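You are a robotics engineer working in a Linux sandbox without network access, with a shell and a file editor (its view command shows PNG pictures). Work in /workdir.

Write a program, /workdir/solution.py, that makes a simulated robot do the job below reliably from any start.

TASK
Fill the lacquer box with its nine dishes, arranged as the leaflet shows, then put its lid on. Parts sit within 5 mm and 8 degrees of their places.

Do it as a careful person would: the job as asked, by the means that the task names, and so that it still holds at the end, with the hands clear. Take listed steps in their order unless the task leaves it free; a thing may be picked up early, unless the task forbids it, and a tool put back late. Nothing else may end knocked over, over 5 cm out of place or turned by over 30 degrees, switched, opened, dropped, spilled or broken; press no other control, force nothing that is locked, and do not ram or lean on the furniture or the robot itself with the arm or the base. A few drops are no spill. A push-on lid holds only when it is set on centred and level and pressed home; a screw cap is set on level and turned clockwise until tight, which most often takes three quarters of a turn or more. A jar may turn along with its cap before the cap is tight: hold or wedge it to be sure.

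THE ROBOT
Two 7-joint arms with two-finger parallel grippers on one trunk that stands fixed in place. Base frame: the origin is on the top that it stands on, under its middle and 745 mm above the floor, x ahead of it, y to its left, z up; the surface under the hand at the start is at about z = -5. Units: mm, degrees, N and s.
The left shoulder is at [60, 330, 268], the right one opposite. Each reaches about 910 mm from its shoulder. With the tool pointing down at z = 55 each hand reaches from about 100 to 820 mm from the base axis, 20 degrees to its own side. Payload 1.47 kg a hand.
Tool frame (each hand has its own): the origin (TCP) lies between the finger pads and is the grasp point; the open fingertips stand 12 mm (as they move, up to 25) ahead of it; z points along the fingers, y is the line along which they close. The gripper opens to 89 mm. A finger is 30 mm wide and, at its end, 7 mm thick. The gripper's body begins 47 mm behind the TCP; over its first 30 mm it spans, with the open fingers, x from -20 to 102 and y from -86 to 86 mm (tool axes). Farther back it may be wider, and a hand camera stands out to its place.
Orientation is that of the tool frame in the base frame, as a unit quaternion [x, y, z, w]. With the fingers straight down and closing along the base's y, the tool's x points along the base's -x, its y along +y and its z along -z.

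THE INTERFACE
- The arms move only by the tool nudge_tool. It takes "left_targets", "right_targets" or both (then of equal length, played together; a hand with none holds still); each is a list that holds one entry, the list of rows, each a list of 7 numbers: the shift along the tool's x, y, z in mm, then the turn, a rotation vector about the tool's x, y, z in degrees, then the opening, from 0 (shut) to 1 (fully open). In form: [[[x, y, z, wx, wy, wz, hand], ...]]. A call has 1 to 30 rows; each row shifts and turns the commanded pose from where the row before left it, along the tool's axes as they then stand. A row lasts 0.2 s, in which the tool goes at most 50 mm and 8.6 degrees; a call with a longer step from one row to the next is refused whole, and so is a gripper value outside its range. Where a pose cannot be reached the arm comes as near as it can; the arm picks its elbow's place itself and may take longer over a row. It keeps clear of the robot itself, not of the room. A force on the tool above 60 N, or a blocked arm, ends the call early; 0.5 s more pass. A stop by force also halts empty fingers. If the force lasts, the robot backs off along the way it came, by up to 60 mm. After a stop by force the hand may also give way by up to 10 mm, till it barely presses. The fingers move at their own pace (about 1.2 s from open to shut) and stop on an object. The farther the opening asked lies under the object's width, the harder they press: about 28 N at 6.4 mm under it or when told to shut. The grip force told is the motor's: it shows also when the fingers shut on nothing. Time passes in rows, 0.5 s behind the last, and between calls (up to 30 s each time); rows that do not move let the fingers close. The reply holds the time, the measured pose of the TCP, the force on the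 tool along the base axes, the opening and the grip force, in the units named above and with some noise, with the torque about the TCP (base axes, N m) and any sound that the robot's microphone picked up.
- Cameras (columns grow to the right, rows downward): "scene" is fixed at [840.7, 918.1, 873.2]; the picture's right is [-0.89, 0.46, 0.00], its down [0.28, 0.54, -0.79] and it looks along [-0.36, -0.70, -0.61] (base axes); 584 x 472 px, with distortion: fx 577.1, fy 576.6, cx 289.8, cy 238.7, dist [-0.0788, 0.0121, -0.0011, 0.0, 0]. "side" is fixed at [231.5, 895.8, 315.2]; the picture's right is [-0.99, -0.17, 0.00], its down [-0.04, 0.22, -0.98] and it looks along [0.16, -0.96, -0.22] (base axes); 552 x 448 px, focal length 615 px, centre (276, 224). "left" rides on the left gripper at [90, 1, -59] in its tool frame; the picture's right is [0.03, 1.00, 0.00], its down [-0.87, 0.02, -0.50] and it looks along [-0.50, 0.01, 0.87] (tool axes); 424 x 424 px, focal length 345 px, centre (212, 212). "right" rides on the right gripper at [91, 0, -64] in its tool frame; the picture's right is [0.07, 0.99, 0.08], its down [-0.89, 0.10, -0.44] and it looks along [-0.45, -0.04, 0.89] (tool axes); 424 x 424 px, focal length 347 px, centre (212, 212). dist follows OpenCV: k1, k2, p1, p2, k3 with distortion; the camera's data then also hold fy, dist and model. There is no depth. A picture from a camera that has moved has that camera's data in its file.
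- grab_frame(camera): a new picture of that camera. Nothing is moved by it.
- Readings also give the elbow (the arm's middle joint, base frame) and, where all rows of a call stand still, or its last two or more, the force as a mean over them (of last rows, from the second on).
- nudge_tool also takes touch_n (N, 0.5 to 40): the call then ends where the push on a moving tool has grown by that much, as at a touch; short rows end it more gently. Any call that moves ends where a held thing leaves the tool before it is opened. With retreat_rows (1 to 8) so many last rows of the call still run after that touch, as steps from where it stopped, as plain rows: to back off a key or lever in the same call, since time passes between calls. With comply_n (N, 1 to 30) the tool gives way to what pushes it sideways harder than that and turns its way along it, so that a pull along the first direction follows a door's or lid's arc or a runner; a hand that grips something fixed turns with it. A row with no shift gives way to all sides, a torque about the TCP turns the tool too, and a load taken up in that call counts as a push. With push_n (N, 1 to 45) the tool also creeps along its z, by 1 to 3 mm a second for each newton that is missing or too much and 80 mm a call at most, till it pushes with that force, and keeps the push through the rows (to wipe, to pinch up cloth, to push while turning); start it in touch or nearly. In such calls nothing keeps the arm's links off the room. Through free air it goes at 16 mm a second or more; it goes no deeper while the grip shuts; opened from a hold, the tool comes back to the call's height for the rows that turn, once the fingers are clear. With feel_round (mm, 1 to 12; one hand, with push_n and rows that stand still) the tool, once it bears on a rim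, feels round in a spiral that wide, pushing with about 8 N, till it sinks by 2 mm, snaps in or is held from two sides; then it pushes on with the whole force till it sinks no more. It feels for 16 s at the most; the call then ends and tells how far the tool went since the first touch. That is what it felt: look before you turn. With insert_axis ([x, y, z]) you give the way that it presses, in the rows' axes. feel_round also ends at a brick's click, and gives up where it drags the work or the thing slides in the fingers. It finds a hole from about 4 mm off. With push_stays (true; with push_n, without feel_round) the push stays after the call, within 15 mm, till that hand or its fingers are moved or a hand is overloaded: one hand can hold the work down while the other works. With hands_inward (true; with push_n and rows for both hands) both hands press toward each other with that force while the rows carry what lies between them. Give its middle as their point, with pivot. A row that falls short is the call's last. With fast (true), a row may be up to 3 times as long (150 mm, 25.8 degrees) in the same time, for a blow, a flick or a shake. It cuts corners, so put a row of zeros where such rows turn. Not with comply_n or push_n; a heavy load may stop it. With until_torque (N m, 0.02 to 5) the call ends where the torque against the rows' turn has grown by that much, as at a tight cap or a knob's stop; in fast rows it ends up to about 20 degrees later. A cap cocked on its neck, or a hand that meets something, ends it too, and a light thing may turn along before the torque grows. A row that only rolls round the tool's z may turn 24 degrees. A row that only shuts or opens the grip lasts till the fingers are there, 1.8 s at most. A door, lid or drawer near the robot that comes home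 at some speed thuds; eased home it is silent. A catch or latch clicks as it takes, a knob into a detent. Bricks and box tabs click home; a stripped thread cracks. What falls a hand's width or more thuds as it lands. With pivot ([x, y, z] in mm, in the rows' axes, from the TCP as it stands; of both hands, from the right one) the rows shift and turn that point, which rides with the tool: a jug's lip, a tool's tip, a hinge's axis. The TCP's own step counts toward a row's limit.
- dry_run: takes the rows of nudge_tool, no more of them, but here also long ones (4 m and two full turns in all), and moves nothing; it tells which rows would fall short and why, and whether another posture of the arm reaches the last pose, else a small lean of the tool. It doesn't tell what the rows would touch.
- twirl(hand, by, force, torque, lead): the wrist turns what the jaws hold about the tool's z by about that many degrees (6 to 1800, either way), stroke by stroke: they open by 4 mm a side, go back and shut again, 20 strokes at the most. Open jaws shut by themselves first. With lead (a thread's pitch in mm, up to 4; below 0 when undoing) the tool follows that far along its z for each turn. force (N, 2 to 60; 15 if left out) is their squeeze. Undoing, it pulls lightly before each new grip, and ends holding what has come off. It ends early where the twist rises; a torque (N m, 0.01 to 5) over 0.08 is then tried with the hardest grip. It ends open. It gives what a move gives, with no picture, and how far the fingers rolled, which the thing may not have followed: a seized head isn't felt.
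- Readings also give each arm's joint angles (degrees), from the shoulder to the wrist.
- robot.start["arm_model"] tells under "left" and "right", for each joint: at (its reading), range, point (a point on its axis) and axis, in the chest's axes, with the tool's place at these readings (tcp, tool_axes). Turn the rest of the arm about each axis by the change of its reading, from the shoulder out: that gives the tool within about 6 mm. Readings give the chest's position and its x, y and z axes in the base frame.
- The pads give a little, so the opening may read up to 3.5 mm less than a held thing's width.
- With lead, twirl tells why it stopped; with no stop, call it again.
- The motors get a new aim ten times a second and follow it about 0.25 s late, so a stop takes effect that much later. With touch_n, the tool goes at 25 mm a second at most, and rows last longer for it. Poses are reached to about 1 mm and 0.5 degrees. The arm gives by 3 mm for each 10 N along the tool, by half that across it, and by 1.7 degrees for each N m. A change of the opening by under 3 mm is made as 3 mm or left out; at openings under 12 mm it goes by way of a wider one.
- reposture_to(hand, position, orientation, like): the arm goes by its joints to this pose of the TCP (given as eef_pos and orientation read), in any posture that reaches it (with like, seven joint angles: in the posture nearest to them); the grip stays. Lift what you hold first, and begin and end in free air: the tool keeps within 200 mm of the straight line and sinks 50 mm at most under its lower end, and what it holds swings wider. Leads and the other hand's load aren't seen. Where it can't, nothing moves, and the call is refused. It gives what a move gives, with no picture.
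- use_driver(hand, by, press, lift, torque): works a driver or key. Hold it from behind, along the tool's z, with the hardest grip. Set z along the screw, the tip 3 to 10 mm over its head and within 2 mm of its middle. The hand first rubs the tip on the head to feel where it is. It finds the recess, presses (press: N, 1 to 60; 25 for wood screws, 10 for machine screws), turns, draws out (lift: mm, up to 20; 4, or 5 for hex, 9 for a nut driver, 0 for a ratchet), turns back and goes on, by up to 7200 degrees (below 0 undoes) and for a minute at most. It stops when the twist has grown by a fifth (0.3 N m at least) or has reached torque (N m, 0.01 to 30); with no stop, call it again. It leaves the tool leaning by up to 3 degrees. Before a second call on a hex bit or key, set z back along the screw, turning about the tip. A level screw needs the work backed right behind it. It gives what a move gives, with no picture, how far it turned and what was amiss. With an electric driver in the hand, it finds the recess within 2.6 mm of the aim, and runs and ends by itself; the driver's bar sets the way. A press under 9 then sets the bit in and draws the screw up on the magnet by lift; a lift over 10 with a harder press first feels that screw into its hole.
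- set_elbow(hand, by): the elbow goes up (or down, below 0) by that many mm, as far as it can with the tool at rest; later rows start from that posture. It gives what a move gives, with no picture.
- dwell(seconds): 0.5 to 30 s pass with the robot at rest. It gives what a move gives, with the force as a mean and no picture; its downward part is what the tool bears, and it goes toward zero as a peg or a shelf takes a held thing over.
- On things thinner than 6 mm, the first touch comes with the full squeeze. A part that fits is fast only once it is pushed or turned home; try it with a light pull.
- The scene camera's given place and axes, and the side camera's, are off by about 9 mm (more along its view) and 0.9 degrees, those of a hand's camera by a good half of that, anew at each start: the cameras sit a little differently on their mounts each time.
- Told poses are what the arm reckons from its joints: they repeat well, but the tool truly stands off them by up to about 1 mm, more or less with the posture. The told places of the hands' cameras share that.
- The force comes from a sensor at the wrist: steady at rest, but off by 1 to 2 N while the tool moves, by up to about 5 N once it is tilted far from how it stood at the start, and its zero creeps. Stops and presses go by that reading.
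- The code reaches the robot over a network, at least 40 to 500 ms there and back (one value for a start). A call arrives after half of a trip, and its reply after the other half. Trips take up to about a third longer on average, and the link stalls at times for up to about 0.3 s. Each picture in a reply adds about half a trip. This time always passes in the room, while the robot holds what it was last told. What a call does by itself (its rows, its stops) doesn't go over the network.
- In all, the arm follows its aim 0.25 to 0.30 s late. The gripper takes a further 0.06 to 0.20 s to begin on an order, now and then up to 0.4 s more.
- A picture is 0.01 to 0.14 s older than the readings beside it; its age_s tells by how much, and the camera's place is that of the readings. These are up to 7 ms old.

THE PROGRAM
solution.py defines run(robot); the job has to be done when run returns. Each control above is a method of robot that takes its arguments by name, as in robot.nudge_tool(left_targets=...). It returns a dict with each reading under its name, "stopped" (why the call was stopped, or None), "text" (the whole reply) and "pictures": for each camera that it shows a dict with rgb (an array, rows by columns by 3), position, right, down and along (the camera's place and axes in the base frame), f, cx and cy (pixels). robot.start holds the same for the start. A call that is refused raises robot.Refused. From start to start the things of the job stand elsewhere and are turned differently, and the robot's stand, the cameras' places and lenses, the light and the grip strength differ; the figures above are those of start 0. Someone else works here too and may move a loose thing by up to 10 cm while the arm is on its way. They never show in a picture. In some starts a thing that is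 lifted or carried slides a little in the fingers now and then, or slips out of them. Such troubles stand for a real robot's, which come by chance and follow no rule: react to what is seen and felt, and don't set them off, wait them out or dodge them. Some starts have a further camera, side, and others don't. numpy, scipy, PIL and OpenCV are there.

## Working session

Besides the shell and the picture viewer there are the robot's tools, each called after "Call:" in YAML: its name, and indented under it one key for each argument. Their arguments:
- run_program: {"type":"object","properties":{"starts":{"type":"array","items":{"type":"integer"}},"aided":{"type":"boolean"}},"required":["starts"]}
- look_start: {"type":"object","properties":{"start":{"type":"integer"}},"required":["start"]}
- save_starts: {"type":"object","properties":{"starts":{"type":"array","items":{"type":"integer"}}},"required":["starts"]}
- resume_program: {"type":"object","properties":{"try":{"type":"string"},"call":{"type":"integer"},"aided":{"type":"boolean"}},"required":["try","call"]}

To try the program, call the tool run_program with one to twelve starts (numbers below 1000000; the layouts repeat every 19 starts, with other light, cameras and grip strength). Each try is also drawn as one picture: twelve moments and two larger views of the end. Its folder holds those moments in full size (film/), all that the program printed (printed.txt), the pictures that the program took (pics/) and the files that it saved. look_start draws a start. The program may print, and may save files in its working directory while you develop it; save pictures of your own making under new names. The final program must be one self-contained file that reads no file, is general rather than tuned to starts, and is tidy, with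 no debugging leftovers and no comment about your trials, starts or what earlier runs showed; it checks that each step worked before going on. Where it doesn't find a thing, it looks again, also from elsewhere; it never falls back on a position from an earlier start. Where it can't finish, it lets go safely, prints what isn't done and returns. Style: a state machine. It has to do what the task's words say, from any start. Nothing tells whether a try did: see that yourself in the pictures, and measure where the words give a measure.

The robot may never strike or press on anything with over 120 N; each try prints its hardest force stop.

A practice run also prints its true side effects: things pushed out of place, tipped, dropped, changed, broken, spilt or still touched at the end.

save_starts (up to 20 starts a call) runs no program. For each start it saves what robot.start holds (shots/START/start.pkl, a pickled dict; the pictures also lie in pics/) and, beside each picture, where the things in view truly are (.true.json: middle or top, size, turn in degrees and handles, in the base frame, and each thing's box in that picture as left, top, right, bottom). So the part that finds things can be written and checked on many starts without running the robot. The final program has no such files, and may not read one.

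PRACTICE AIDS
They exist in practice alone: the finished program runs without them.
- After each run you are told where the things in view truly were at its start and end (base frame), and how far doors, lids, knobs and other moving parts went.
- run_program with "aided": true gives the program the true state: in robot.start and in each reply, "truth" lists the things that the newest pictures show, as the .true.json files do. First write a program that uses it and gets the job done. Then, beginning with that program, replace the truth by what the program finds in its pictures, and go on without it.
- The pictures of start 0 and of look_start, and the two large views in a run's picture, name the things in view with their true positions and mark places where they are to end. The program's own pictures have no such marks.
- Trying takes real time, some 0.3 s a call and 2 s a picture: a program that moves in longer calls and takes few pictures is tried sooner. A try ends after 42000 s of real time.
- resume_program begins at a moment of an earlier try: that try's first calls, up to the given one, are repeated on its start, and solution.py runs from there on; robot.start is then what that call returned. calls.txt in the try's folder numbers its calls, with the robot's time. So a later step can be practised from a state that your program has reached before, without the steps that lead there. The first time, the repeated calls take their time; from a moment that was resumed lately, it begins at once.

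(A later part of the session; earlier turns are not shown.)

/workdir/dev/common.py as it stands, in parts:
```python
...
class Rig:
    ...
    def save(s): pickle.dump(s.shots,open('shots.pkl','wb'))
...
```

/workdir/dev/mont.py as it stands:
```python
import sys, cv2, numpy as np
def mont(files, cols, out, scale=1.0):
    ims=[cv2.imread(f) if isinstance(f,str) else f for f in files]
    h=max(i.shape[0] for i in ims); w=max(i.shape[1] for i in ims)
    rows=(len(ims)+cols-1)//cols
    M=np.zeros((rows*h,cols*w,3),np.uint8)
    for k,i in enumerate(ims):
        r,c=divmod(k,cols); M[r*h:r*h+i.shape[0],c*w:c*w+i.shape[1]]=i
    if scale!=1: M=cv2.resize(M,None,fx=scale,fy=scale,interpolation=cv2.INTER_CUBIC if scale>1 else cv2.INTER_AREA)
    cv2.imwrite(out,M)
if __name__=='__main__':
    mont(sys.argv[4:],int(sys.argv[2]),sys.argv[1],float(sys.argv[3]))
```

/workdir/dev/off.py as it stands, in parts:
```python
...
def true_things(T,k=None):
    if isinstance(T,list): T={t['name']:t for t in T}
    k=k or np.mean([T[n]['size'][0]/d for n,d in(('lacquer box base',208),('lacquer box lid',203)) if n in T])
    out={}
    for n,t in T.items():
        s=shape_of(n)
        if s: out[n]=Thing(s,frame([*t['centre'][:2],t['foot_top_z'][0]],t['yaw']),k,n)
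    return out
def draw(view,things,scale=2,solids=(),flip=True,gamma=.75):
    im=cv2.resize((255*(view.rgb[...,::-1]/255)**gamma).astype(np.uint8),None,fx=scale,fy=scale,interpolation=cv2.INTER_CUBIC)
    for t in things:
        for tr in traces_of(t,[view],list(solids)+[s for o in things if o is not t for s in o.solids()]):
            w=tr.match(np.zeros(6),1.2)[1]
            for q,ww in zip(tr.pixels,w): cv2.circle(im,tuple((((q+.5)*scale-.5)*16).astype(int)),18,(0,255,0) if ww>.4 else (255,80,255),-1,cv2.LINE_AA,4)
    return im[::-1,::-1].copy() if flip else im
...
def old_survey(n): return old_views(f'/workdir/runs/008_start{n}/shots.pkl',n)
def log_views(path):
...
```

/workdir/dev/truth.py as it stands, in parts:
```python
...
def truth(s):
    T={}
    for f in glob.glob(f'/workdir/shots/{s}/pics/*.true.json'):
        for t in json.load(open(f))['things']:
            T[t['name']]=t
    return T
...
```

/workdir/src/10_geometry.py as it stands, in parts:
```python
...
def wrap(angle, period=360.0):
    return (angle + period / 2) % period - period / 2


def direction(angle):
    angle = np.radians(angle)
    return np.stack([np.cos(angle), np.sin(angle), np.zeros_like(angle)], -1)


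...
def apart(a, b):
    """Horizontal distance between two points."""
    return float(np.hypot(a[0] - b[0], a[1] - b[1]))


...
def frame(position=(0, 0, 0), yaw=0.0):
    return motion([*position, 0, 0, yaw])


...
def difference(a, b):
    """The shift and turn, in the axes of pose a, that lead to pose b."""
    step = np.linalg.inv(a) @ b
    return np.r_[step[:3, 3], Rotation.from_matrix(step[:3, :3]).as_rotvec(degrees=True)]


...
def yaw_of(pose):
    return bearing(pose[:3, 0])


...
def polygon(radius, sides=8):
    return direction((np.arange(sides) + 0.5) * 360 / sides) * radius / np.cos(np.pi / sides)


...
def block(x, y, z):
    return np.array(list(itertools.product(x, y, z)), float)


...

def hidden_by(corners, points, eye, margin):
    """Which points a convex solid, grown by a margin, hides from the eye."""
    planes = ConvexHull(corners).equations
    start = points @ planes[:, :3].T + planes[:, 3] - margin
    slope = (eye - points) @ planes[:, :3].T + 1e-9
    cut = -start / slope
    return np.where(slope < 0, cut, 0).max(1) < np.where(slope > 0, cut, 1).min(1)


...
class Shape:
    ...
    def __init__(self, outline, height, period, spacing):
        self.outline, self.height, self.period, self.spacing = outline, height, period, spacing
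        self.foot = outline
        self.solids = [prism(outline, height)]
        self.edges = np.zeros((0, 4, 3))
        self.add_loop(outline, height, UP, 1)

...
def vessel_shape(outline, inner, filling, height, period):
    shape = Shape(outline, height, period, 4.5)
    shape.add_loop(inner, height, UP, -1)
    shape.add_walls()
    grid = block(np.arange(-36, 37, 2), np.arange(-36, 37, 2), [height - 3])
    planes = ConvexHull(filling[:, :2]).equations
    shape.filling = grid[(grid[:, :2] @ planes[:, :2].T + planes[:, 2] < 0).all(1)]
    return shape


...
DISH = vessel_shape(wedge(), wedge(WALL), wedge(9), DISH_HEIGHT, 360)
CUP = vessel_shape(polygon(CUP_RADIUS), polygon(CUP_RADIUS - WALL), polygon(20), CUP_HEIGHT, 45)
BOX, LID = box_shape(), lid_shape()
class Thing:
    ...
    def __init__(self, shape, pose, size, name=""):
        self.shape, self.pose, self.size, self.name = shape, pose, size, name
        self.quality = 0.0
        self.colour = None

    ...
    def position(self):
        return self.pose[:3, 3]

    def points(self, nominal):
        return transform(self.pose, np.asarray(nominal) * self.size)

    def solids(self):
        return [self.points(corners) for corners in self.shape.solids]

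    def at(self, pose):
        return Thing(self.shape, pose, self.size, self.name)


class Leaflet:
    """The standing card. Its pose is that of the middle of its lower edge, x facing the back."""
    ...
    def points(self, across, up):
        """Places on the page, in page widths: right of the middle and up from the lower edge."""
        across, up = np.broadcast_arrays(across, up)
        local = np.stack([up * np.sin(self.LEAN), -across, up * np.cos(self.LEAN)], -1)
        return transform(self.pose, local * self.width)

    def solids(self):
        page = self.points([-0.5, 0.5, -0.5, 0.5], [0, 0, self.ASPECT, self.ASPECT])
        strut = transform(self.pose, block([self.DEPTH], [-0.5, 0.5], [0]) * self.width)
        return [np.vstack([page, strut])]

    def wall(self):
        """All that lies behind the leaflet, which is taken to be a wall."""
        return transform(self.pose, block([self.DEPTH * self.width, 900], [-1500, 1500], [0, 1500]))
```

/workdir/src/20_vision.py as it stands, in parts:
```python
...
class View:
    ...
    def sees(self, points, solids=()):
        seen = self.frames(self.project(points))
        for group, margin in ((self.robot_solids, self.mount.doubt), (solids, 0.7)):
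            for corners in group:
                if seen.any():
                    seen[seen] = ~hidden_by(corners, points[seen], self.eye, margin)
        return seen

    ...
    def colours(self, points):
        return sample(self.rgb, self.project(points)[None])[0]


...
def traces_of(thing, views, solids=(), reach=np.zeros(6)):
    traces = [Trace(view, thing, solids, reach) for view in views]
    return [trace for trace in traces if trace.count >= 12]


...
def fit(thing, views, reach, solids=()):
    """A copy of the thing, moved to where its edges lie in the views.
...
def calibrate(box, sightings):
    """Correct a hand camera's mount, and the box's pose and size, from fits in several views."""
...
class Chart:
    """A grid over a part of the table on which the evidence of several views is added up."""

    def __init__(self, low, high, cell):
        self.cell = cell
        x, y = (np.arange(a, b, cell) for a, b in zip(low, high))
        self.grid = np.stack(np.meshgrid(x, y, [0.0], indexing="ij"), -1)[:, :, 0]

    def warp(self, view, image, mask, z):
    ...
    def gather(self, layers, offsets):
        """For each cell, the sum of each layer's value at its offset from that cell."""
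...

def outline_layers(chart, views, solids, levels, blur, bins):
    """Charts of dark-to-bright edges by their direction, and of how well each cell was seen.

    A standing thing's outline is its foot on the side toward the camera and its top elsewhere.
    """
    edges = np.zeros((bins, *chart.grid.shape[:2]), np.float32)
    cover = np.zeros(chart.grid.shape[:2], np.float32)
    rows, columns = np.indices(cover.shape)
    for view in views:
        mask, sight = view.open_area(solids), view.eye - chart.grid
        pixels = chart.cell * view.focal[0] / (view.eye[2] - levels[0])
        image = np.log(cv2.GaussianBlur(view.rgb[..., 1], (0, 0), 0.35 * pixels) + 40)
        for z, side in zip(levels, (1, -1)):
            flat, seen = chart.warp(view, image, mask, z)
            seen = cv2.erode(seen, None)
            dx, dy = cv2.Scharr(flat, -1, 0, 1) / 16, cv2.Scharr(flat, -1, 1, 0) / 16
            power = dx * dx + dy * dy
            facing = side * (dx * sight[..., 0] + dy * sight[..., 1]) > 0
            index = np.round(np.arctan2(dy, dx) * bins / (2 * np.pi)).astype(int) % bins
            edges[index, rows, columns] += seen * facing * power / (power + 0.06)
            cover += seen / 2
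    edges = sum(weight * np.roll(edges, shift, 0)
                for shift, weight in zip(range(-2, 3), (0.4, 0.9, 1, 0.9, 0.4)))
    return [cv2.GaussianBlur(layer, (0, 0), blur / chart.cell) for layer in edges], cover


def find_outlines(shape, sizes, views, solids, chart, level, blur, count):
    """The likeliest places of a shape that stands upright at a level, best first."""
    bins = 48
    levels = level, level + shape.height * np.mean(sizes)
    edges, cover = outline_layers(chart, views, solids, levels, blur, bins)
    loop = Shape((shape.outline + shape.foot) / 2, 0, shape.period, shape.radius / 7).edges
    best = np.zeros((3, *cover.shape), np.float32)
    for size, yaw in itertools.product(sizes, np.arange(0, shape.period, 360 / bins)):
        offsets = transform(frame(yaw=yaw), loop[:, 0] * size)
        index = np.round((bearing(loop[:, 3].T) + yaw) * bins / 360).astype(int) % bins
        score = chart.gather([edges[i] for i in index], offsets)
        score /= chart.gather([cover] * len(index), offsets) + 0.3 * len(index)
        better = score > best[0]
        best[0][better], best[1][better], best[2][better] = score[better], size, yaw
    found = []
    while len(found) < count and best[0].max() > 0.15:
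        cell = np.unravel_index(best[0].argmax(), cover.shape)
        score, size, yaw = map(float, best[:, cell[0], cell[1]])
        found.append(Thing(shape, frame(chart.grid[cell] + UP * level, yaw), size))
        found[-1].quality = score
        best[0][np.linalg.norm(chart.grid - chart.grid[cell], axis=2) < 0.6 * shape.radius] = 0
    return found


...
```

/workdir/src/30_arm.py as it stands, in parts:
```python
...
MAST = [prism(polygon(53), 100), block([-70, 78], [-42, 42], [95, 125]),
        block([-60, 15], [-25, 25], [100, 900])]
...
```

Call:
run_program:
  starts: [21,34,27]
  aided: true

```text
start 21: the program ran to its end; ended at 145 s after 65 calls; force stops 0; side effects: none; picture: runs/011_start21/film.png
truly, at the start (base frame, mm): lacquer box base middle [312.0, 219.0, 4.0], turned 102.0 degrees; jujube dish middle [245.0, 62.0, 9.0], turned 70.0 degrees; rice puff dish middle [205.0, -149.0, 9.0], turned 100.0 degrees; ginkgo nut dish middle [307.0, -38.0, 9.0], turned -97.0 degrees; dried apricot dish middle [120.0, 66.0, 9.0], turned 33.0 degrees; black sesame sweet dish middle [-13.0, 483.0, 9.0], turned -111.0 degrees; pine pollen sweet dish middle [114.0, 210.0, 9.0], turned -129.0 degrees; berry sweet dish middle [308.0, -154.0, 9.0], turned 74.0 degrees; walnut dish middle [187.0, 392.0, 9.0], turned -71.0 degrees; pine nut cup middle [346.0, 449.0, 17.0], turned -6.0 degrees; lacquer box lid middle [221.0, 681.0, 33.0], turned 39.0 degrees; lacquer box leaflet middle [536.0, 265.0, 136.0], turned -83.0 degrees
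truly, at the end (base frame, mm): lacquer box base middle [312.0, 219.0, 4.0], turned 102.0 degrees; jujube dish middle [245.0, 62.0, 9.0], turned 70.0 degrees; rice puff dish middle [205.0, -149.0, 9.0], turned 100.0 degrees; ginkgo nut dish middle [307.0, -38.0, 9.0], turned -97.0 degrees; dried apricot dish middle [120.0, 66.0, 9.0], turned 33.0 degrees; black sesame sweet dish middle [-13.0, 483.0, 9.0], turned -111.0 degrees; pine pollen sweet dish middle [114.0, 210.0, 9.0], turned -129.0 degrees; berry sweet dish middle [308.0, -154.0, 9.0], turned 74.0 degrees; walnut dish middle [187.0, 392.0, 9.0], turned -71.0 degrees; pine nut cup middle [346.0, 449.0, 17.0], turned -6.0 degrees; lacquer box lid middle [221.0, 681.0, 33.0], turned 39.0 degrees; lacquer box leaflet middle [536.0, 265.0, 136.0], turned -83.0 degrees
[(0.48, np.float64(0.94)), (0.25, np.float64(0.0)), (0.18, np.float64(0.0))]
144.3

start 34: the program ran to its end; ended at 141 s after 64 calls; force stops 0; side effects: none; picture: runs/011_start34/film.png
truly, at the start (base frame, mm): lacquer box base middle [317.0, 121.0, 4.0], turned -142.0 degrees; jujube dish middle [489.0, 442.0, 10.0], turned -52.0 degrees; rice puff dish middle [390.0, -50.0, 10.0], turned -33.0 degrees; ginkgo nut dish middle [133.0, 87.0, 10.0], turned 19.0 degrees; dried apricot dish middle [223.0, -35.0, 10.0], turned 128.0 degrees; black sesame sweet dish middle [166.0, -177.0, 10.0], turned 104.0 degrees; pine pollen sweet dish middle [488.0, 196.0, 10.0], turned -137.0 degrees; berry sweet dish middle [418.0, 316.0, 10.0], turned -142.0 degrees; walnut dish middle [539.0, 298.0, 10.0], turned -135.0 degrees; pine nut cup middle [78.0, 158.0, 18.0], turned 87.0 degrees; lacquer box lid middle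 [725.0, 183.0, 36.0], turned 41.0 degrees; lacquer box leaflet middle [428.0, -235.0, 122.0], turned -140.0 degrees
truly, at the end (base frame, mm): lacquer box base middle [317.0, 121.0, 4.0], turned -142.0 degrees; jujube dish middle [489.0, 442.0, 10.0], turned -52.0 degrees; rice puff dish middle [390.0, -50.0, 10.0], turned -33.0 degrees; ginkgo nut dish middle [133.0, 87.0, 10.0], turned 19.0 degrees; dried apricot dish middle [223.0, -35.0, 10.0], turned 128.0 degrees; black sesame sweet dish middle [166.0, -177.0, 10.0], turned 104.0 degrees; pine pollen sweet dish middle [488.0, 196.0, 10.0], turned -137.0 degrees; berry sweet dish middle [418.0, 316.0, 10.0], turned -142.0 degrees; walnut dish middle [539.0, 298.0, 10.0], turned -135.0 degrees; pine nut cup middle [78.0, 158.0, 18.0], turned 87.0 degrees; lacquer box lid middle [725.0, 183.0, 36.0], turned 41.0 degrees; lacquer box leaflet middle [428.0, -235.0, 122.0], turned -140.0 degrees
[(0.34, np.float64(0.91)), (0.23, np.float64(0.0)), (0.19, np.float64(0.0)), (0.18, np.float64(0.0))]
no route right [-50. 240. 330.  90.] True
no route right [-50. 240. 330.  90.] True
139.9

start 27: the program ran to its end; ended at 120 s after 66 calls; force stops 0; side effects: none; picture: runs/011_start27/film.png
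truly, at the start (base frame, mm): lacquer box base middle [362.0, -60.0, 1.0], turned -63.0 degrees; jujube dish middle [25.0, 212.0, 6.0], turned 80.0 degrees; rice puff dish middle [515.0, -309.0, 6.0], turned -97.0 degrees; ginkgo nut dish middle [141.0, 68.0, 6.0], turned -105.0 degrees; dried apricot dish middle [114.0, -74.0, 6.0], turned 30.0 degrees; black sesame sweet dish middle [355.0, -468.0, 6.0], turned 131.0 degrees; pine pollen sweet dish middle [510.0, -201.0, 6.0], turned -103.0 degrees; berry sweet dish middle [298.0, -350.0, 6.0], turned -1.0 degrees; walnut dish middle [294.0, 174.0, 6.0], turned -131.0 degrees; pine nut cup middle [168.0, -156.0, 13.0], turned -72.0 degrees; lacquer box lid middle [293.0, 357.0, 29.0], turned 176.0 degrees; lacquer box leaflet middle [611.0, 64.0, 129.0], turned -62.0 degrees
truly, at the end (base frame, mm): lacquer box base middle [362.0, -60.0, 1.0], turned -63.0 degrees; jujube dish middle [25.0, 212.0, 6.0], turned 80.0 degrees; rice puff dish middle [515.0, -309.0, 6.0], turned -97.0 degrees; ginkgo nut dish middle [141.0, 68.0, 6.0], turned -105.0 degrees; dried apricot dish middle [114.0, -74.0, 6.0], turned 30.0 degrees; black sesame sweet dish middle [355.0, -468.0, 6.0], turned 131.0 degrees; pine pollen sweet dish middle [510.0, -201.0, 6.0], turned -103.0 degrees; berry sweet dish middle [298.0, -350.0, 6.0], turned -1.0 degrees; walnut dish middle [294.0, 174.0, 6.0], turned -131.0 degrees; pine nut cup middle [168.0, -156.0, 13.0], turned -72.0 degrees; lacquer box lid middle [293.0, 357.0, 29.0], turned 176.0 degrees; lacquer box leaflet middle [611.0, 64.0, 129.0], turned -62.0 degrees
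[(0.53, np.float64(0.82)), (0.29, np.float64(0.0)), (0.19, np.float64(0.19)), (0.18, np.float64(0.0))]
120.2
```

```bash
cd /workdir/dev && cat >> off.py <<'E'
def calibrated(path):
    """survey views with calibrated mounts, true things"""
    if isinstance(path,int): V=old_survey(path); T=truth(path); C=V
    else: V=log_views(path); T=V[19].truth; C=V[10:20]
    TT=true_things(T); b=TT['lacquer box base']; out=[]
    for cam in('left','right'):
        g=b.at(b.pose); S=[(v,fit(g,[v],[25,25,25,1.5,1.5,3])) for v in C if v.cam==cam]
        S=[(v,f) for v,f in S if f.quality>.5 and traces_of(f,[v])[0].count>100]
        if S: q=calibrate(g,S); out.append((cam,len(S),round(float(q),2),difference(b.pose,g.pose)[[0,1,2,5]],round(float(g.size-b.size),3)))
    return V,T,TT,out
def true_leaflet(T):
    t=T['lacquer box leaflet']; yaw=t['yaw']+90; p=np.array(t['centre'])-direction(yaw)*t['size'][1]/2; p[2]=t['foot_top_z'][0]
    return Leaflet(frame(p,yaw),t['size'][0])
E
cat > t.py <<'E'
from off import *
ims=[]
for n in('011_start21','011_start34','011_start27'):
    V,T,TT,out=calibrated(n); print(n,*out); ims+=[draw(v,TT.values(),1) for v in V[10:15:2]+V[20:21]]
    V=V[:10]; b=TT['lacquer box base']; l=TT['lacquer box lid']; L=true_leaflet(T); sol=L.solids()+b.solids()+l.solids()
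    for sh,cnt in((DISH,16),(CUP,5)):
        t1=time.time();F=find_outlines(sh,[b.size],V,sol,Chart((-150,-750),(800,750),2.5),b.position[2],2.5,cnt)
        o=[]
        for f in F:
            g=fit(f,V,[8,8,0,0,0,12],sol)
            m=min(TT.values(),key=lambda t:apart(t.position,g.position)); d=apart(m.position,g.position)
            o.append(f'{f.quality:.2f}/{g.quality:.2f}:'+(f'{m.name[:6]},{d:.0f},{wrap(yaw_of(g.pose)-yaw_of(m.pose),sh.period):.0f}' if d<45 else f'X{f.position[:2].astype(int)}'))
        print('   ',' '.join(o),round(time.time()-t1,1))
mont(ims,4,'/workdir/view/a.png',1)
E
python t.py
```

```text
011_start21 ('left', 5, 0.71, array([-0.35,  0.63, -0.6 , -0.46]), -0.007) ('right', 5, 0.78, array([-0.04,  0.33, -0.09, -0.21]), -0.006)
    0.59/0.21:X[325 152] 0.47/0.59:X[ 60 295] 0.46/0.53:X[  72 -287] 0.45/0.69:jujube,0,0 0.43/0.21:X[275 160] 0.43/0.22:X[240 195] 0.40/0.76:dried ,1,0 0.39/0.74:walnut,2,-1 0.38/0.70:ginkgo,0,0 0.37/0.37:X[ 100 -292] 0.37/0.43:X[ 15 287] 0.36/0.21:X[355 152] 0.36/0.30:X[ 117 -332] 0.35/0.22:X[232 222] 0.35/0.21:X[300 140] 0.34/0.75:pine p,1,0 2.5
    0.44/0.75:pine n,2,-1 0.32/0.14:X[297 145] 0.32/0.32:X[ 110 -292] 0.31/0.17:X[250 175] 0.30/0.00:X[ 60 292] 1.2
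011_start34 ('left', 5, 0.69, array([ 1.09,  0.08, -0.49,  0.17]), -0.008) ('right', 5, 0.73, array([ 0.97, -0.42, -0.31,  0.71]), -0.001)
    0.55/0.50:X[ 65 287] 0.54/0.18:X[237 127] 0.44/0.44:X[ 35 295] 0.44/0.69:walnut,2,1 0.41/0.60:jujube,2,2 0.41/0.28:X[ 110 -335] 0.40/0.67:black ,2,0 0.38/0.35:X[ 92 295] 0.36/0.37:X[  77 -290] 0.36/0.20:X[232 100] 0.36/0.14:X[247  70] 0.35/0.29:X[ 117 -362] 0.35/0.43:X[  7 287] 0.34/0.35:X[ 110 -290] 0.34/0.65:dried ,2,1 0.33/0.65:berry ,1,1 2.3
    0.39/0.00:X[ 55 295] 0.32/0.33:X[ 110 -297] 0.29/0.59:pine n,0,-1 0.28/0.27:X[110 295] 0.27/0.35:X[ 35 295] 1.0
011_start27 ('left', 5, 0.77, array([-0.45,  0.02, -0.99, -0.3 ]), 0.001) ('right', 5, 0.66, array([ 0.34,  0.41, -1.55, -0.43]), -0.002)
    0.63/0.48:X[  52 -287] 0.50/0.75:jujube,1,1 0.48/0.44:X[ 75 290] 0.48/0.21:X[ 340 -132] 0.48/0.21:X[ 385 -132] 0.47/0.73:black ,0,0 0.44/0.43:X[  80 -292] 0.44/0.37:X[  22 -290] 0.43/0.78:pine p,1,-0 0.43/0.69:ginkgo,1,-1 0.42/0.80:rice p,1,-1 0.42/0.70:walnut,1,-1 0.40/0.38:X[117 332] 0.40/0.67:dried ,1,-0 0.39/0.22:X[ 410 -120] 0.38/0.22:X[ 300 -102] 2.1
    0.38/0.00:X[27  0] 0.36/0.34:X[112 295] 0.35/0.00:X[  57 -292] 0.35/0.22:X[ 367 -135] 0.32/0.67:pine n,0,2 1.0
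```

View /workdir/view/a.png

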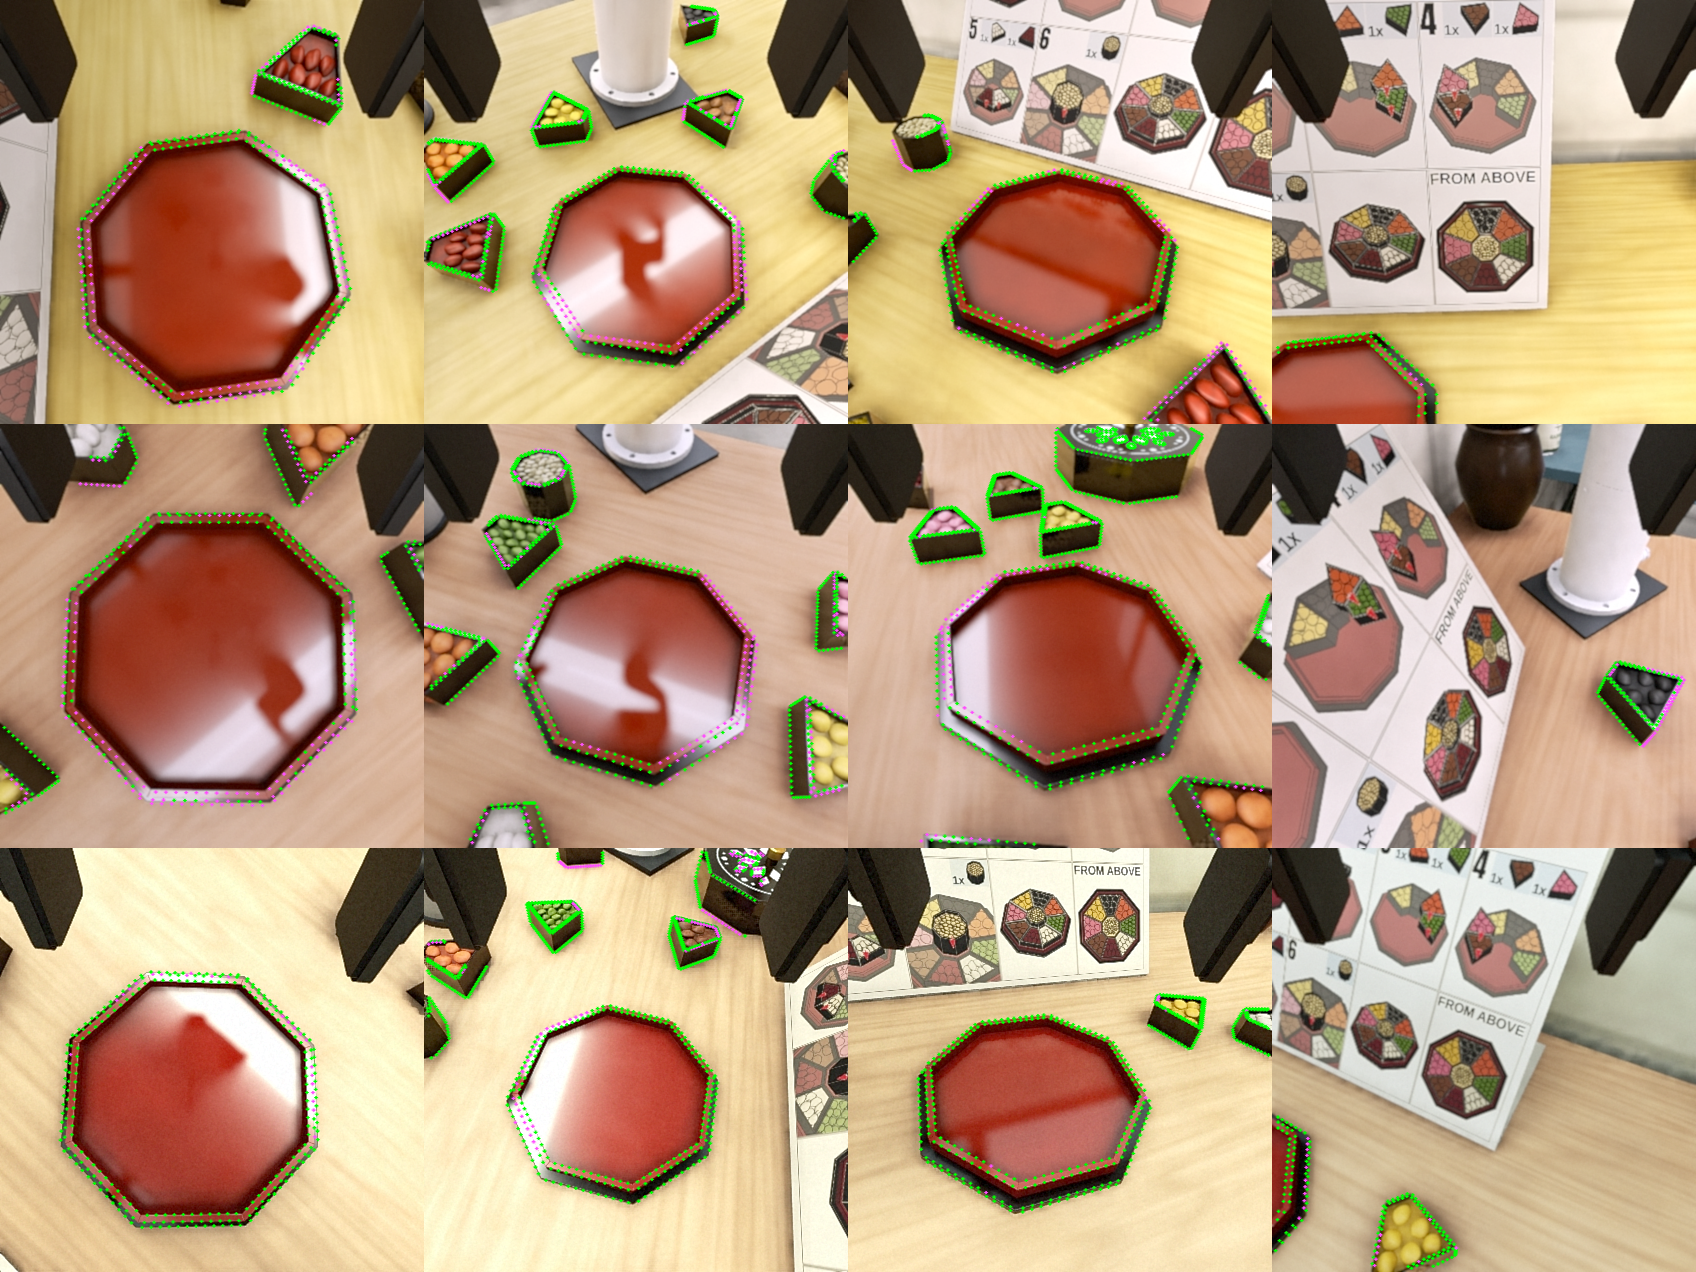

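```bash
cd /workdir && python - <<'E'
s=open('src/10_geometry.py').read()
s=s.replace('''def hidden_by(''','''def outside(corners, points):
    """How far points lie beyond a convex solid as seen from above; negative within it."""
    lines = ConvexHull(corners[:, :2]).equations
    return (points[..., :2] @ lines[:, :2].T + lines[:, 2]).max(-1)


def hidden_by(''')
s=s.replace('''    planes = ConvexHull(filling[:, :2]).equations
    shape.filling = grid[(grid[:, :2] @ planes[:, :2].T + planes[:, 2] < 0).all(1)]
''','''    shape.filling = grid[outside(filling, grid) < 0]
''')
open('src/10_geometry.py','w').write(s)
s=open('src/20_vision.py').read()
s=s.replace('''    def __init__(self, low, high, cell):
        self.cell = cell
        x, y = (np.arange(a, b, cell) for a, b in zip(low, high))
        self.grid = np.stack(np.meshgrid(x, y, [0.0], indexing="ij"), -1)[:, :, 0]
''','''    def __init__(self, middle, extent, cell, taken=()):
        self.cell = cell
        x, y = (np.arange(at - half, at + half, cell) for at, half in zip(middle, extent))
        self.grid = np.stack(np.meshgrid(x, y, [0.0], indexing="ij"), -1)[:, :, 0]
        self.free = np.ones(self.grid.shape[:2], bool)
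        for corners in taken:
            self.free &= outside(corners, self.grid) > 20
''')
s=s.replace('''        better = score > best[0]
''','''        better = chart.free & (score > best[0])
''')
s=s.replace("def outline_layers(chart, views, solids, levels, blur, bins):","def outline_layers(chart, views, solids, levels, bins):").replace("(0, 0), blur / chart.cell) for layer","(0, 0), 1.0) for layer").replace("chart, level, blur, count):","chart, level, count):").replace("levels, blur, bins)","levels, bins)")
open('src/20_vision.py','w').write(s)
E
cd dev && cat > t.py <<'E'
from off import *
D={}
for n in('011_start21','011_start34','011_start27',1,2,3,5,7,8,11,14,15,16,17,18):
    V,T,TT,out=calibrated(n); VV=V
    V=V[:10]; b=TT['lacquer box base']; l=TT['lacquer box lid']; L=true_leaflet(T); sol=L.solids()+b.solids()
    tk=[block([0,120],[y-60,y+60],[0,9]) for y in(330,-330)]+MAST[:1]+[L.wall()]
    print(n,end=' ')
    for sh,cnt,cell in((LID,3,4),(DISH,20,3),(CUP,8,3)):
        t1=time.time();F=find_outlines(sh,[b.size],V,sol,Chart((400,0),(560,850),cell,sol+tk),b.position[2],cnt)
        ok=[];bad=[(0,'')]
        for i,f in enumerate(F):
            g=fit(f,V,[8,8,0,0,0,12] if sh is not LID else [20,20,0,0,0,10],sol)
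            m=min(TT.values(),key=lambda t:apart(t.position,g.position)); d=apart(m.position,g.position)
            if m.shape is sh and d<7 and abs(wrap(yaw_of(g.pose)-yaw_of(m.pose),sh.period))<8: ok.append((round(g.quality,2),i,m.name))
            else: bad.append((round(g.quality,2),m.name[:6] if d<50 else str(g.position[:2].astype(int))))
        print('| ok',len({o[2] for o in ok}),min(ok,default=None),'rank',max([o[1] for o in ok],default=0),'bad',max(bad),end=' ')
        if sh is LID: sol+=l.solids()
    print()
E
python t.py
```

```text
011_start21 | ok 1 (0.76, 0, 'lacquer box lid') rank 0 bad (0, '') | ok 7 (0.69, 0, 'jujube dish') rank 14 bad (0.43, 'pine n') | ok 1 (0.75, 0, 'pine nut cup') rank 0 bad (0.14, '[ 654 -260]') 
011_start34 | ok 1 (0.67, 0, 'lacquer box lid') rank 0 bad (0, '') | ok 8 (0.6, 2, 'jujube dish') rank 9 bad (0.82, '[-138 -455]') | ok 1 (0.59, 0, 'pine nut cup') rank 0 bad (0.59, '[-156 -439]') 
011_start27 | ok 1 (0.83, 0, 'lacquer box lid') rank 0 bad (0.31, '[ 968 -590]') | ok 8 (0.67, 5, 'dried apricot dish') rank 7 bad (0.45, '[ 889 -552]') | ok 1 (0.68, 0, 'pine nut cup') rank 0 bad (0.44, 'jujube') 
1 | ok 0 None rank 0 bad (0.61, 'lacque') | ok 6 (0.6, 16, 'pine pollen sweet dish') rank 17 bad (0.72, '[756 548]') | ok 1 (0.65, 0, 'pine nut cup') rank 0 bad (0.34, 'walnut') 
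2 | ok 0 None rank 0 bad (0.7, 'lacque') | ok 6 (0.49, 0, 'jujube dish') rank 17 bad (0.56, 'walnut') | ok 1 (0.54, 0, 'pine nut cup') rank 0 bad (0.94, '[ 40 717]') 
3 | ok 1 (0.8, 0, 'lacquer box lid') rank 0 bad (0.99, '[  47 -811]') | ok 8 (0.69, 9, 'dried apricot dish') rank 15 bad (0.99, '[  52 -730]') | ok 1 (0.69, 0, 'pine nut cup') rank 0 bad (0.0, '[ 713 -580]') 
5 | ok 1 (0.75, 0, 'lacquer box lid') rank 0 bad (0.4, '[ 883 -654]') | ok 8 (0.71, 6, 'ginkgo nut dish') rank 15 bad (0.37, '[ 935 -584]') | ok 1 (0.73, 0, 'pine nut cup') rank 0 bad (0.34, 'black ') 
7 | ok 1 (0.61, 0, 'lacquer box lid') rank 0 bad (0.67, '[ 14 798]') | ok 7 (0.58, 15, 'pine pollen sweet dish') rank 15 bad (0.88, '[ 89 783]') | ok 1 (0.6, 1, 'pine nut cup') rank 1 bad (0.58, '[-11 724]') 
8 | ok 1 (0.43, 0, 'lacquer box lid') rank 0 bad (0.33, '[ 909 -612]') | ok 4 (0.43, 16, 'walnut dish') rank 16 bad (0.81, '[  93 -747]') | ok 1 (0.51, 2, 'pine nut cup') rank 2 bad (0.64, '[  93 -732]') 
11 | ok 1 (0.57, 0, 'lacquer box lid') rank 0 bad (0.22, '[ 883 -670]') | ok 7 (0.48, 3, 'berry sweet dish') rank 17 bad (0.54, 'rice p') | ok 0 None rank 0 bad (0.55, 'pine n') 
14 | ok 1 (0.8, 0, 'lacquer box lid') rank 0 bad (0.14, '[ 138 -812]') | ok 8 (0.7, 0, 'jujube dish') rank 7 bad (0.48, '[ 640 -785]') | ok 1 (0.73, 0, 'pine nut cup') rank 0 bad (0.31, 'jujube') 
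15 | ok 1 (0.73, 0, 'lacquer box lid') rank 0 bad (0, '') | ok 7 (0.51, 6, 'dried apricot dish') rank 7 bad (0.52, 'walnut') | ok 1 (0.55, 0, 'pine nut cup') rank 0 bad (0.44, '[ -81 -700]') 
16 | ok 1 (0.77, 0, 'lacquer box lid') rank 0 bad (0.2, '[135 805]') | ok 8 (0.47, 15, 'rice puff dish') rank 15 bad (0.88, '[716 681]') | ok 1 (0.7, 0, 'pine nut cup') rank 0 bad (0.3, 'jujube') 
17 | ok 0 None rank 0 bad (0.77, 'lacque') | ok 7 (0.58, 2, 'jujube dish') rank 11 bad (0.85, '[722 544]') | ok 0 None rank 0 bad (0.76, 'pine n') 
18 | ok 1 (0.61, 0, 'lacquer box lid') rank 0 bad (0.58, '[ 740 -651]') | ok 8 (0.56, 2, 'black sesame sweet dish') rank 7 bad (0.63, '[613 629]') | ok 1 (0.64, 0, 'pine nut cup') rank 0 bad (0.31, '[591 637]') 
```

```bash
cd /workdir && python - <<'E'
s=open('src/20_vision.py').read()
s=s.replace('''        score = chart.gather([edges[i] for i in index], offsets)
        score /= chart.gather([cover] * len(index), offsets) + 0.3 * len(index)
''','''        score = 1.0
        for side in np.array_split(np.arange(len(loop)), 4):
            met = chart.gather([edges[i] for i in index[side]], offsets[side])
            seen = chart.gather([cover] * len(side), offsets[side])
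            score = score * np.sqrt(np.sqrt(met / (seen + 0.3 * len(side))))
''')
s=s.replace('best[0].max() > 0.15','best[0].max() > 0.12')
open('src/20_vision.py','w').write(s)
E
cd dev && python t.py | sed 's/lacquer box //; s/ dish//g'
```

```text
011_start21 | ok 1 (0.76, 0, 'lid') rank 0 bad (0, '') | ok 7 (0.69, 0, 'jujube') rank 6 bad (0.44, 'pine n') | ok 1 (0.75, 0, 'pine nut cup') rank 0 bad (0.33, 'ginkgo') 
011_start34 | ok 1 (0.67, 0, 'lid') rank 0 bad (0, '') | ok 8 (0.6, 2, 'jujube') rank 7 bad (0.39, '[926 622]') | ok 1 (0.59, 0, 'pine nut cup') rank 0 bad (0, '') 
011_start27 | ok 1 (0.83, 0, 'lid') rank 0 bad (0, '') | ok 8 (0.67, 5, 'dried apricot') rank 7 bad (0.39, '[206 809]') | ok 1 (0.68, 0, 'pine nut cup') rank 0 bad (0.44, 'jujube') 
1 | ok 0 None rank 0 bad (0.61, 'lacque') | ok 6 (0.6, 6, 'pine pollen sweet') rank 7 bad (0.66, 'jujube') | ok 1 (0.65, 0, 'pine nut cup') rank 0 bad (0.34, 'walnut') 
2 | ok 0 None rank 0 bad (0.7, 'lacque') | ok 6 (0.49, 0, 'jujube') rank 6 bad (0.56, 'walnut') | ok 1 (0.54, 0, 'pine nut cup') rank 0 bad (0, '') 
3 | ok 1 (0.8, 0, 'lid') rank 0 bad (0, '') | ok 8 (0.69, 5, 'dried apricot') rank 7 bad (0.48, '[ 201 -781]') | ok 1 (0.69, 0, 'pine nut cup') rank 0 bad (0.49, 'berry ') 
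5 | ok 1 (0.75, 0, 'lid') rank 0 bad (0, '') | ok 8 (0.71, 6, 'ginkgo nut') rank 7 bad (0.4, 'dried ') | ok 1 (0.73, 0, 'pine nut cup') rank 0 bad (0.33, 'berry ') 
7 | ok 1 (0.61, 0, 'lid') rank 0 bad (0, '') | ok 8 (0.58, 7, 'pine pollen sweet') rank 8 bad (0.51, '[ 72 671]') | ok 1 (0.6, 0, 'pine nut cup') rank 0 bad (0.36, 'black ') 
8 | ok 1 (0.43, 0, 'lid') rank 0 bad (0, '') | ok 4 (0.44, 4, 'walnut') rank 4 bad (0.48, 'black ') | ok 1 (0.51, 0, 'pine nut cup') rank 0 bad (0.39, 'jujube') 
11 | ok 1 (0.57, 0, 'lid') rank 0 bad (0, '') | ok 7 (0.48, 2, 'berry sweet') rank 7 bad (0.54, 'rice p') | ok 0 None rank 0 bad (0.55, 'pine n') 
14 | ok 1 (0.8, 0, 'lid') rank 0 bad (0, '') | ok 8 (0.7, 0, 'jujube') rank 7 bad (0.5, '[ 632 -786]') | ok 1 (0.73, 0, 'pine nut cup') rank 0 bad (0.38, 'black ') 
15 | ok 1 (0.73, 0, 'lid') rank 0 bad (0, '') | ok 7 (0.51, 5, 'dried apricot') rank 7 bad (0.52, 'walnut') | ok 1 (0.54, 0, 'pine nut cup') rank 0 bad (0, '') 
16 | ok 1 (0.77, 0, 'lid') rank 0 bad (0, '') | ok 8 (0.47, 8, 'rice puff') rank 8 bad (0.87, '[715 681]') | ok 1 (0.7, 0, 'pine nut cup') rank 0 bad (0.37, 'black ') 
17 | ok 0 None rank 0 bad (0.77, 'lacque') | ok 8 (0.58, 1, 'jujube') rank 8 bad (0.44, 'pine n') | ok 0 None rank 0 bad (0.77, 'pine n') 
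18 | ok 1 (0.61, 0, 'lid') rank 0 bad (0, '') | ok 8 (0.56, 2, 'black sesame sweet') rank 7 bad (0.64, '[609 636]') | ok 1 (0.64, 0, 'pine nut cup') rank 0 bad (0.42, 'rice p') 
```

```bash
cd /workdir && cat >> src/20_vision.py <<'E'


def main_colour(colours):
    """The colour of a filling, leaving out the shadows between its pieces and the highlights."""
    ranked = colours[np.argsort(colours.max(1))]
    return np.median(ranked[int(0.4 * len(ranked)):int(0.9 * len(ranked))], 0)


def tone(colour, ground):
    """Lightness, redness and yellowness of a colour against the ground beside it."""
    red, green, blue = np.log(colour / (ground + 1) + 0.12)
    return np.array([(red + green) / 4, red - green, (green - blue) * 0.8])


def filling_tone(thing, views, solids):
    """The tone of what a dish holds against the table; None if no view shows both."""
    filling = thing.points(thing.shape.filling)
    around = thing.position * [1, 1, 0] + np.vstack([polygon(r, 24) for r in (60, 85, 110, 150)])
    tones = []
    for view in views:
        inner, outer = view.sees(filling, solids), view.sees(around, [*solids, *thing.solids()])
        if inner.mean() > 0.7 and outer.sum() >= 10:
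            table = main_colour(view.colours(around[outer]))
            tones.append(tone(main_colour(view.colours(filling[inner])), table))
    return np.median(tones, 0) if tones else None
E
cd dev && cat > t.py <<'E'
from off import *
N=['black sesame sweet dish','dried apricot dish','ginkgo nut dish','rice puff dish','jujube dish','walnut dish','berry sweet dish','pine pollen sweet dish']
D=[]
for n in('011_start21','011_start34','011_start27',1,2,3,5,7,8,11,14,15,16,17,18):
    V,T,TT,out=calibrated(n); L=true_leaflet(T); row=[]
    for m in N:
        t=TT.get(m); r=None
        if t:
            sol=L.solids()+[s for o in TT.values() if o is not t for s in o.solids()]
            R=[filling_tone(fit(t,[v],[12,12,0,0,0,2],sol),[v],sol) for v in V]; R=[r for r in R if r is not None]
            r=np.median(R,0) if R else None
        row.append(np.full(3,np.nan) if r is None else r)
    D.append(row)
D=np.array(D); np.save('tones.npy',D); M=np.nanmedian(D,0); O=np.nanmedian(D-M,1); E=D-M-O[:,None]
for i,m in enumerate(N): print(m[:10],M[i],np.nanstd(D[:,i],0),np.nanstd(E[:,i],0),np.nanmax(np.linalg.norm(E[:,i],axis=1)).round(2))
print(abs(O).max(0)); print(np.linalg.norm(M[:,None]-M,axis=2))
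for d in D:
    ok=~np.isnan(d[:,0]); C=((d[ok][:,None]-M)**2).sum(2); print(linear_sum_assignment(C)[1],C.argmin(1))
E
python t.py
```

```text
black sesa [-0.51 -0.08 -0.16] [0.06 0.05 0.04] [0.05 0.04 0.05] 0.15
dried apri [-0.02  0.35  0.28] [0.05 0.1  0.13] [0.01 0.06 0.1 ] 0.19
ginkgo nut [-0.21 -0.34  0.41] [0.04 0.06 0.09] [0.04 0.06 0.1 ] 0.31
rice puff  [ 0.12 -0.12 -0.21] [0.05 0.05 0.07] [0.02 0.04 0.07] 0.14
jujube dis [-0.39  0.6  -0.1 ] [0.05 0.11 0.11] [0.04 0.08 0.08] 0.26
walnut dis [-0.23  0.24  0.04] [0.05 0.05 0.07] [0.03 0.03 0.03] 0.08
berry swee [ 0.    0.28 -0.35] [0.05 0.08 0.08] [0.01 0.03 0.07] 0.13
pine polle [ 0.1  -0.02  0.43] [0.04 0.06 0.12] [0.02 0.02 0.1 ] 0.16
[0.09 0.11 0.1 ]
[[0.   0.79 0.7  0.64 0.69 0.47 0.66 0.85]
 [0.79 0.   0.73 0.7  0.59 0.34 0.63 0.41]
 [0.7  0.73 0.   0.74 1.09 0.7  1.01 0.45]
 [0.64 0.7  0.74 0.   0.89 0.57 0.44 0.65]
 [0.69 0.59 1.09 0.89 0.   0.41 0.57 0.95]
 [0.47 0.34 0.7  0.57 0.41 0.   0.46 0.57]
 [0.66 0.63 1.01 0.44 0.57 0.46 0.   0.84]
 [0.85 0.41 0.45 0.65 0.95 0.57 0.84 0.  ]]
[0 1 2 3 4 5 6 7] [0 1 2 3 4 5 6 7]
[0 1 2 3 4 5 6 7] [0 1 2 3 4 5 6 7]
[0 1 2 3 4 5 6 7] [0 1 2 3 4 5 6 7]
[0 1 2 3 4 5 6 7] [0 1 2 3 4 5 6 7]
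[1 2 3 4 5 6 7] [1 2 3 4 5 6 7]
[0 1 2 3 4 5 6 7] [0 1 2 3 4 5 6 7]
[0 1 2 3 4 5 6 7] [0 1 2 3 4 5 6 7]
[0 1 2 3 4 5 6 7] [0 1 2 3 4 5 6 7]
[0 1 2 3 4 5 6 7] [0 1 2 3 4 5 6 7]
[0 1 2 3 4 5 6 7] [0 1 2 3 4 5 6 7]
[0 1 2 3 4 5 6 7] [0 1 2 3 4 5 6 7]
[0 1 2 3 4 5 6 7] [0 1 2 3 4 5 6 7]
[0 1 2 3 4 5 6 7] [0 1 2 3 4 5 6 7]
[0 1 2 3 4 5 6 7] [0 1 2 3 4 5 6 7]
[0 1 2 3 4 5 6 7] [0 1 2 3 4 5 6 7]
```

```bash
cd /workdir/dev && cat > t.py <<'E'
from off import *
V=log_views('010_start32'); ims=[v.rgb[::-1,::-1,::-1].astype(np.uint8) for v in V]
print(len(V)); mont([ims[i] for i in (0,2,3,6,7,18,19,22,23,26,34,36,37,38,39)],5,'/workdir/view/a.png',.9)
E
python t.py
```

```text
40
```

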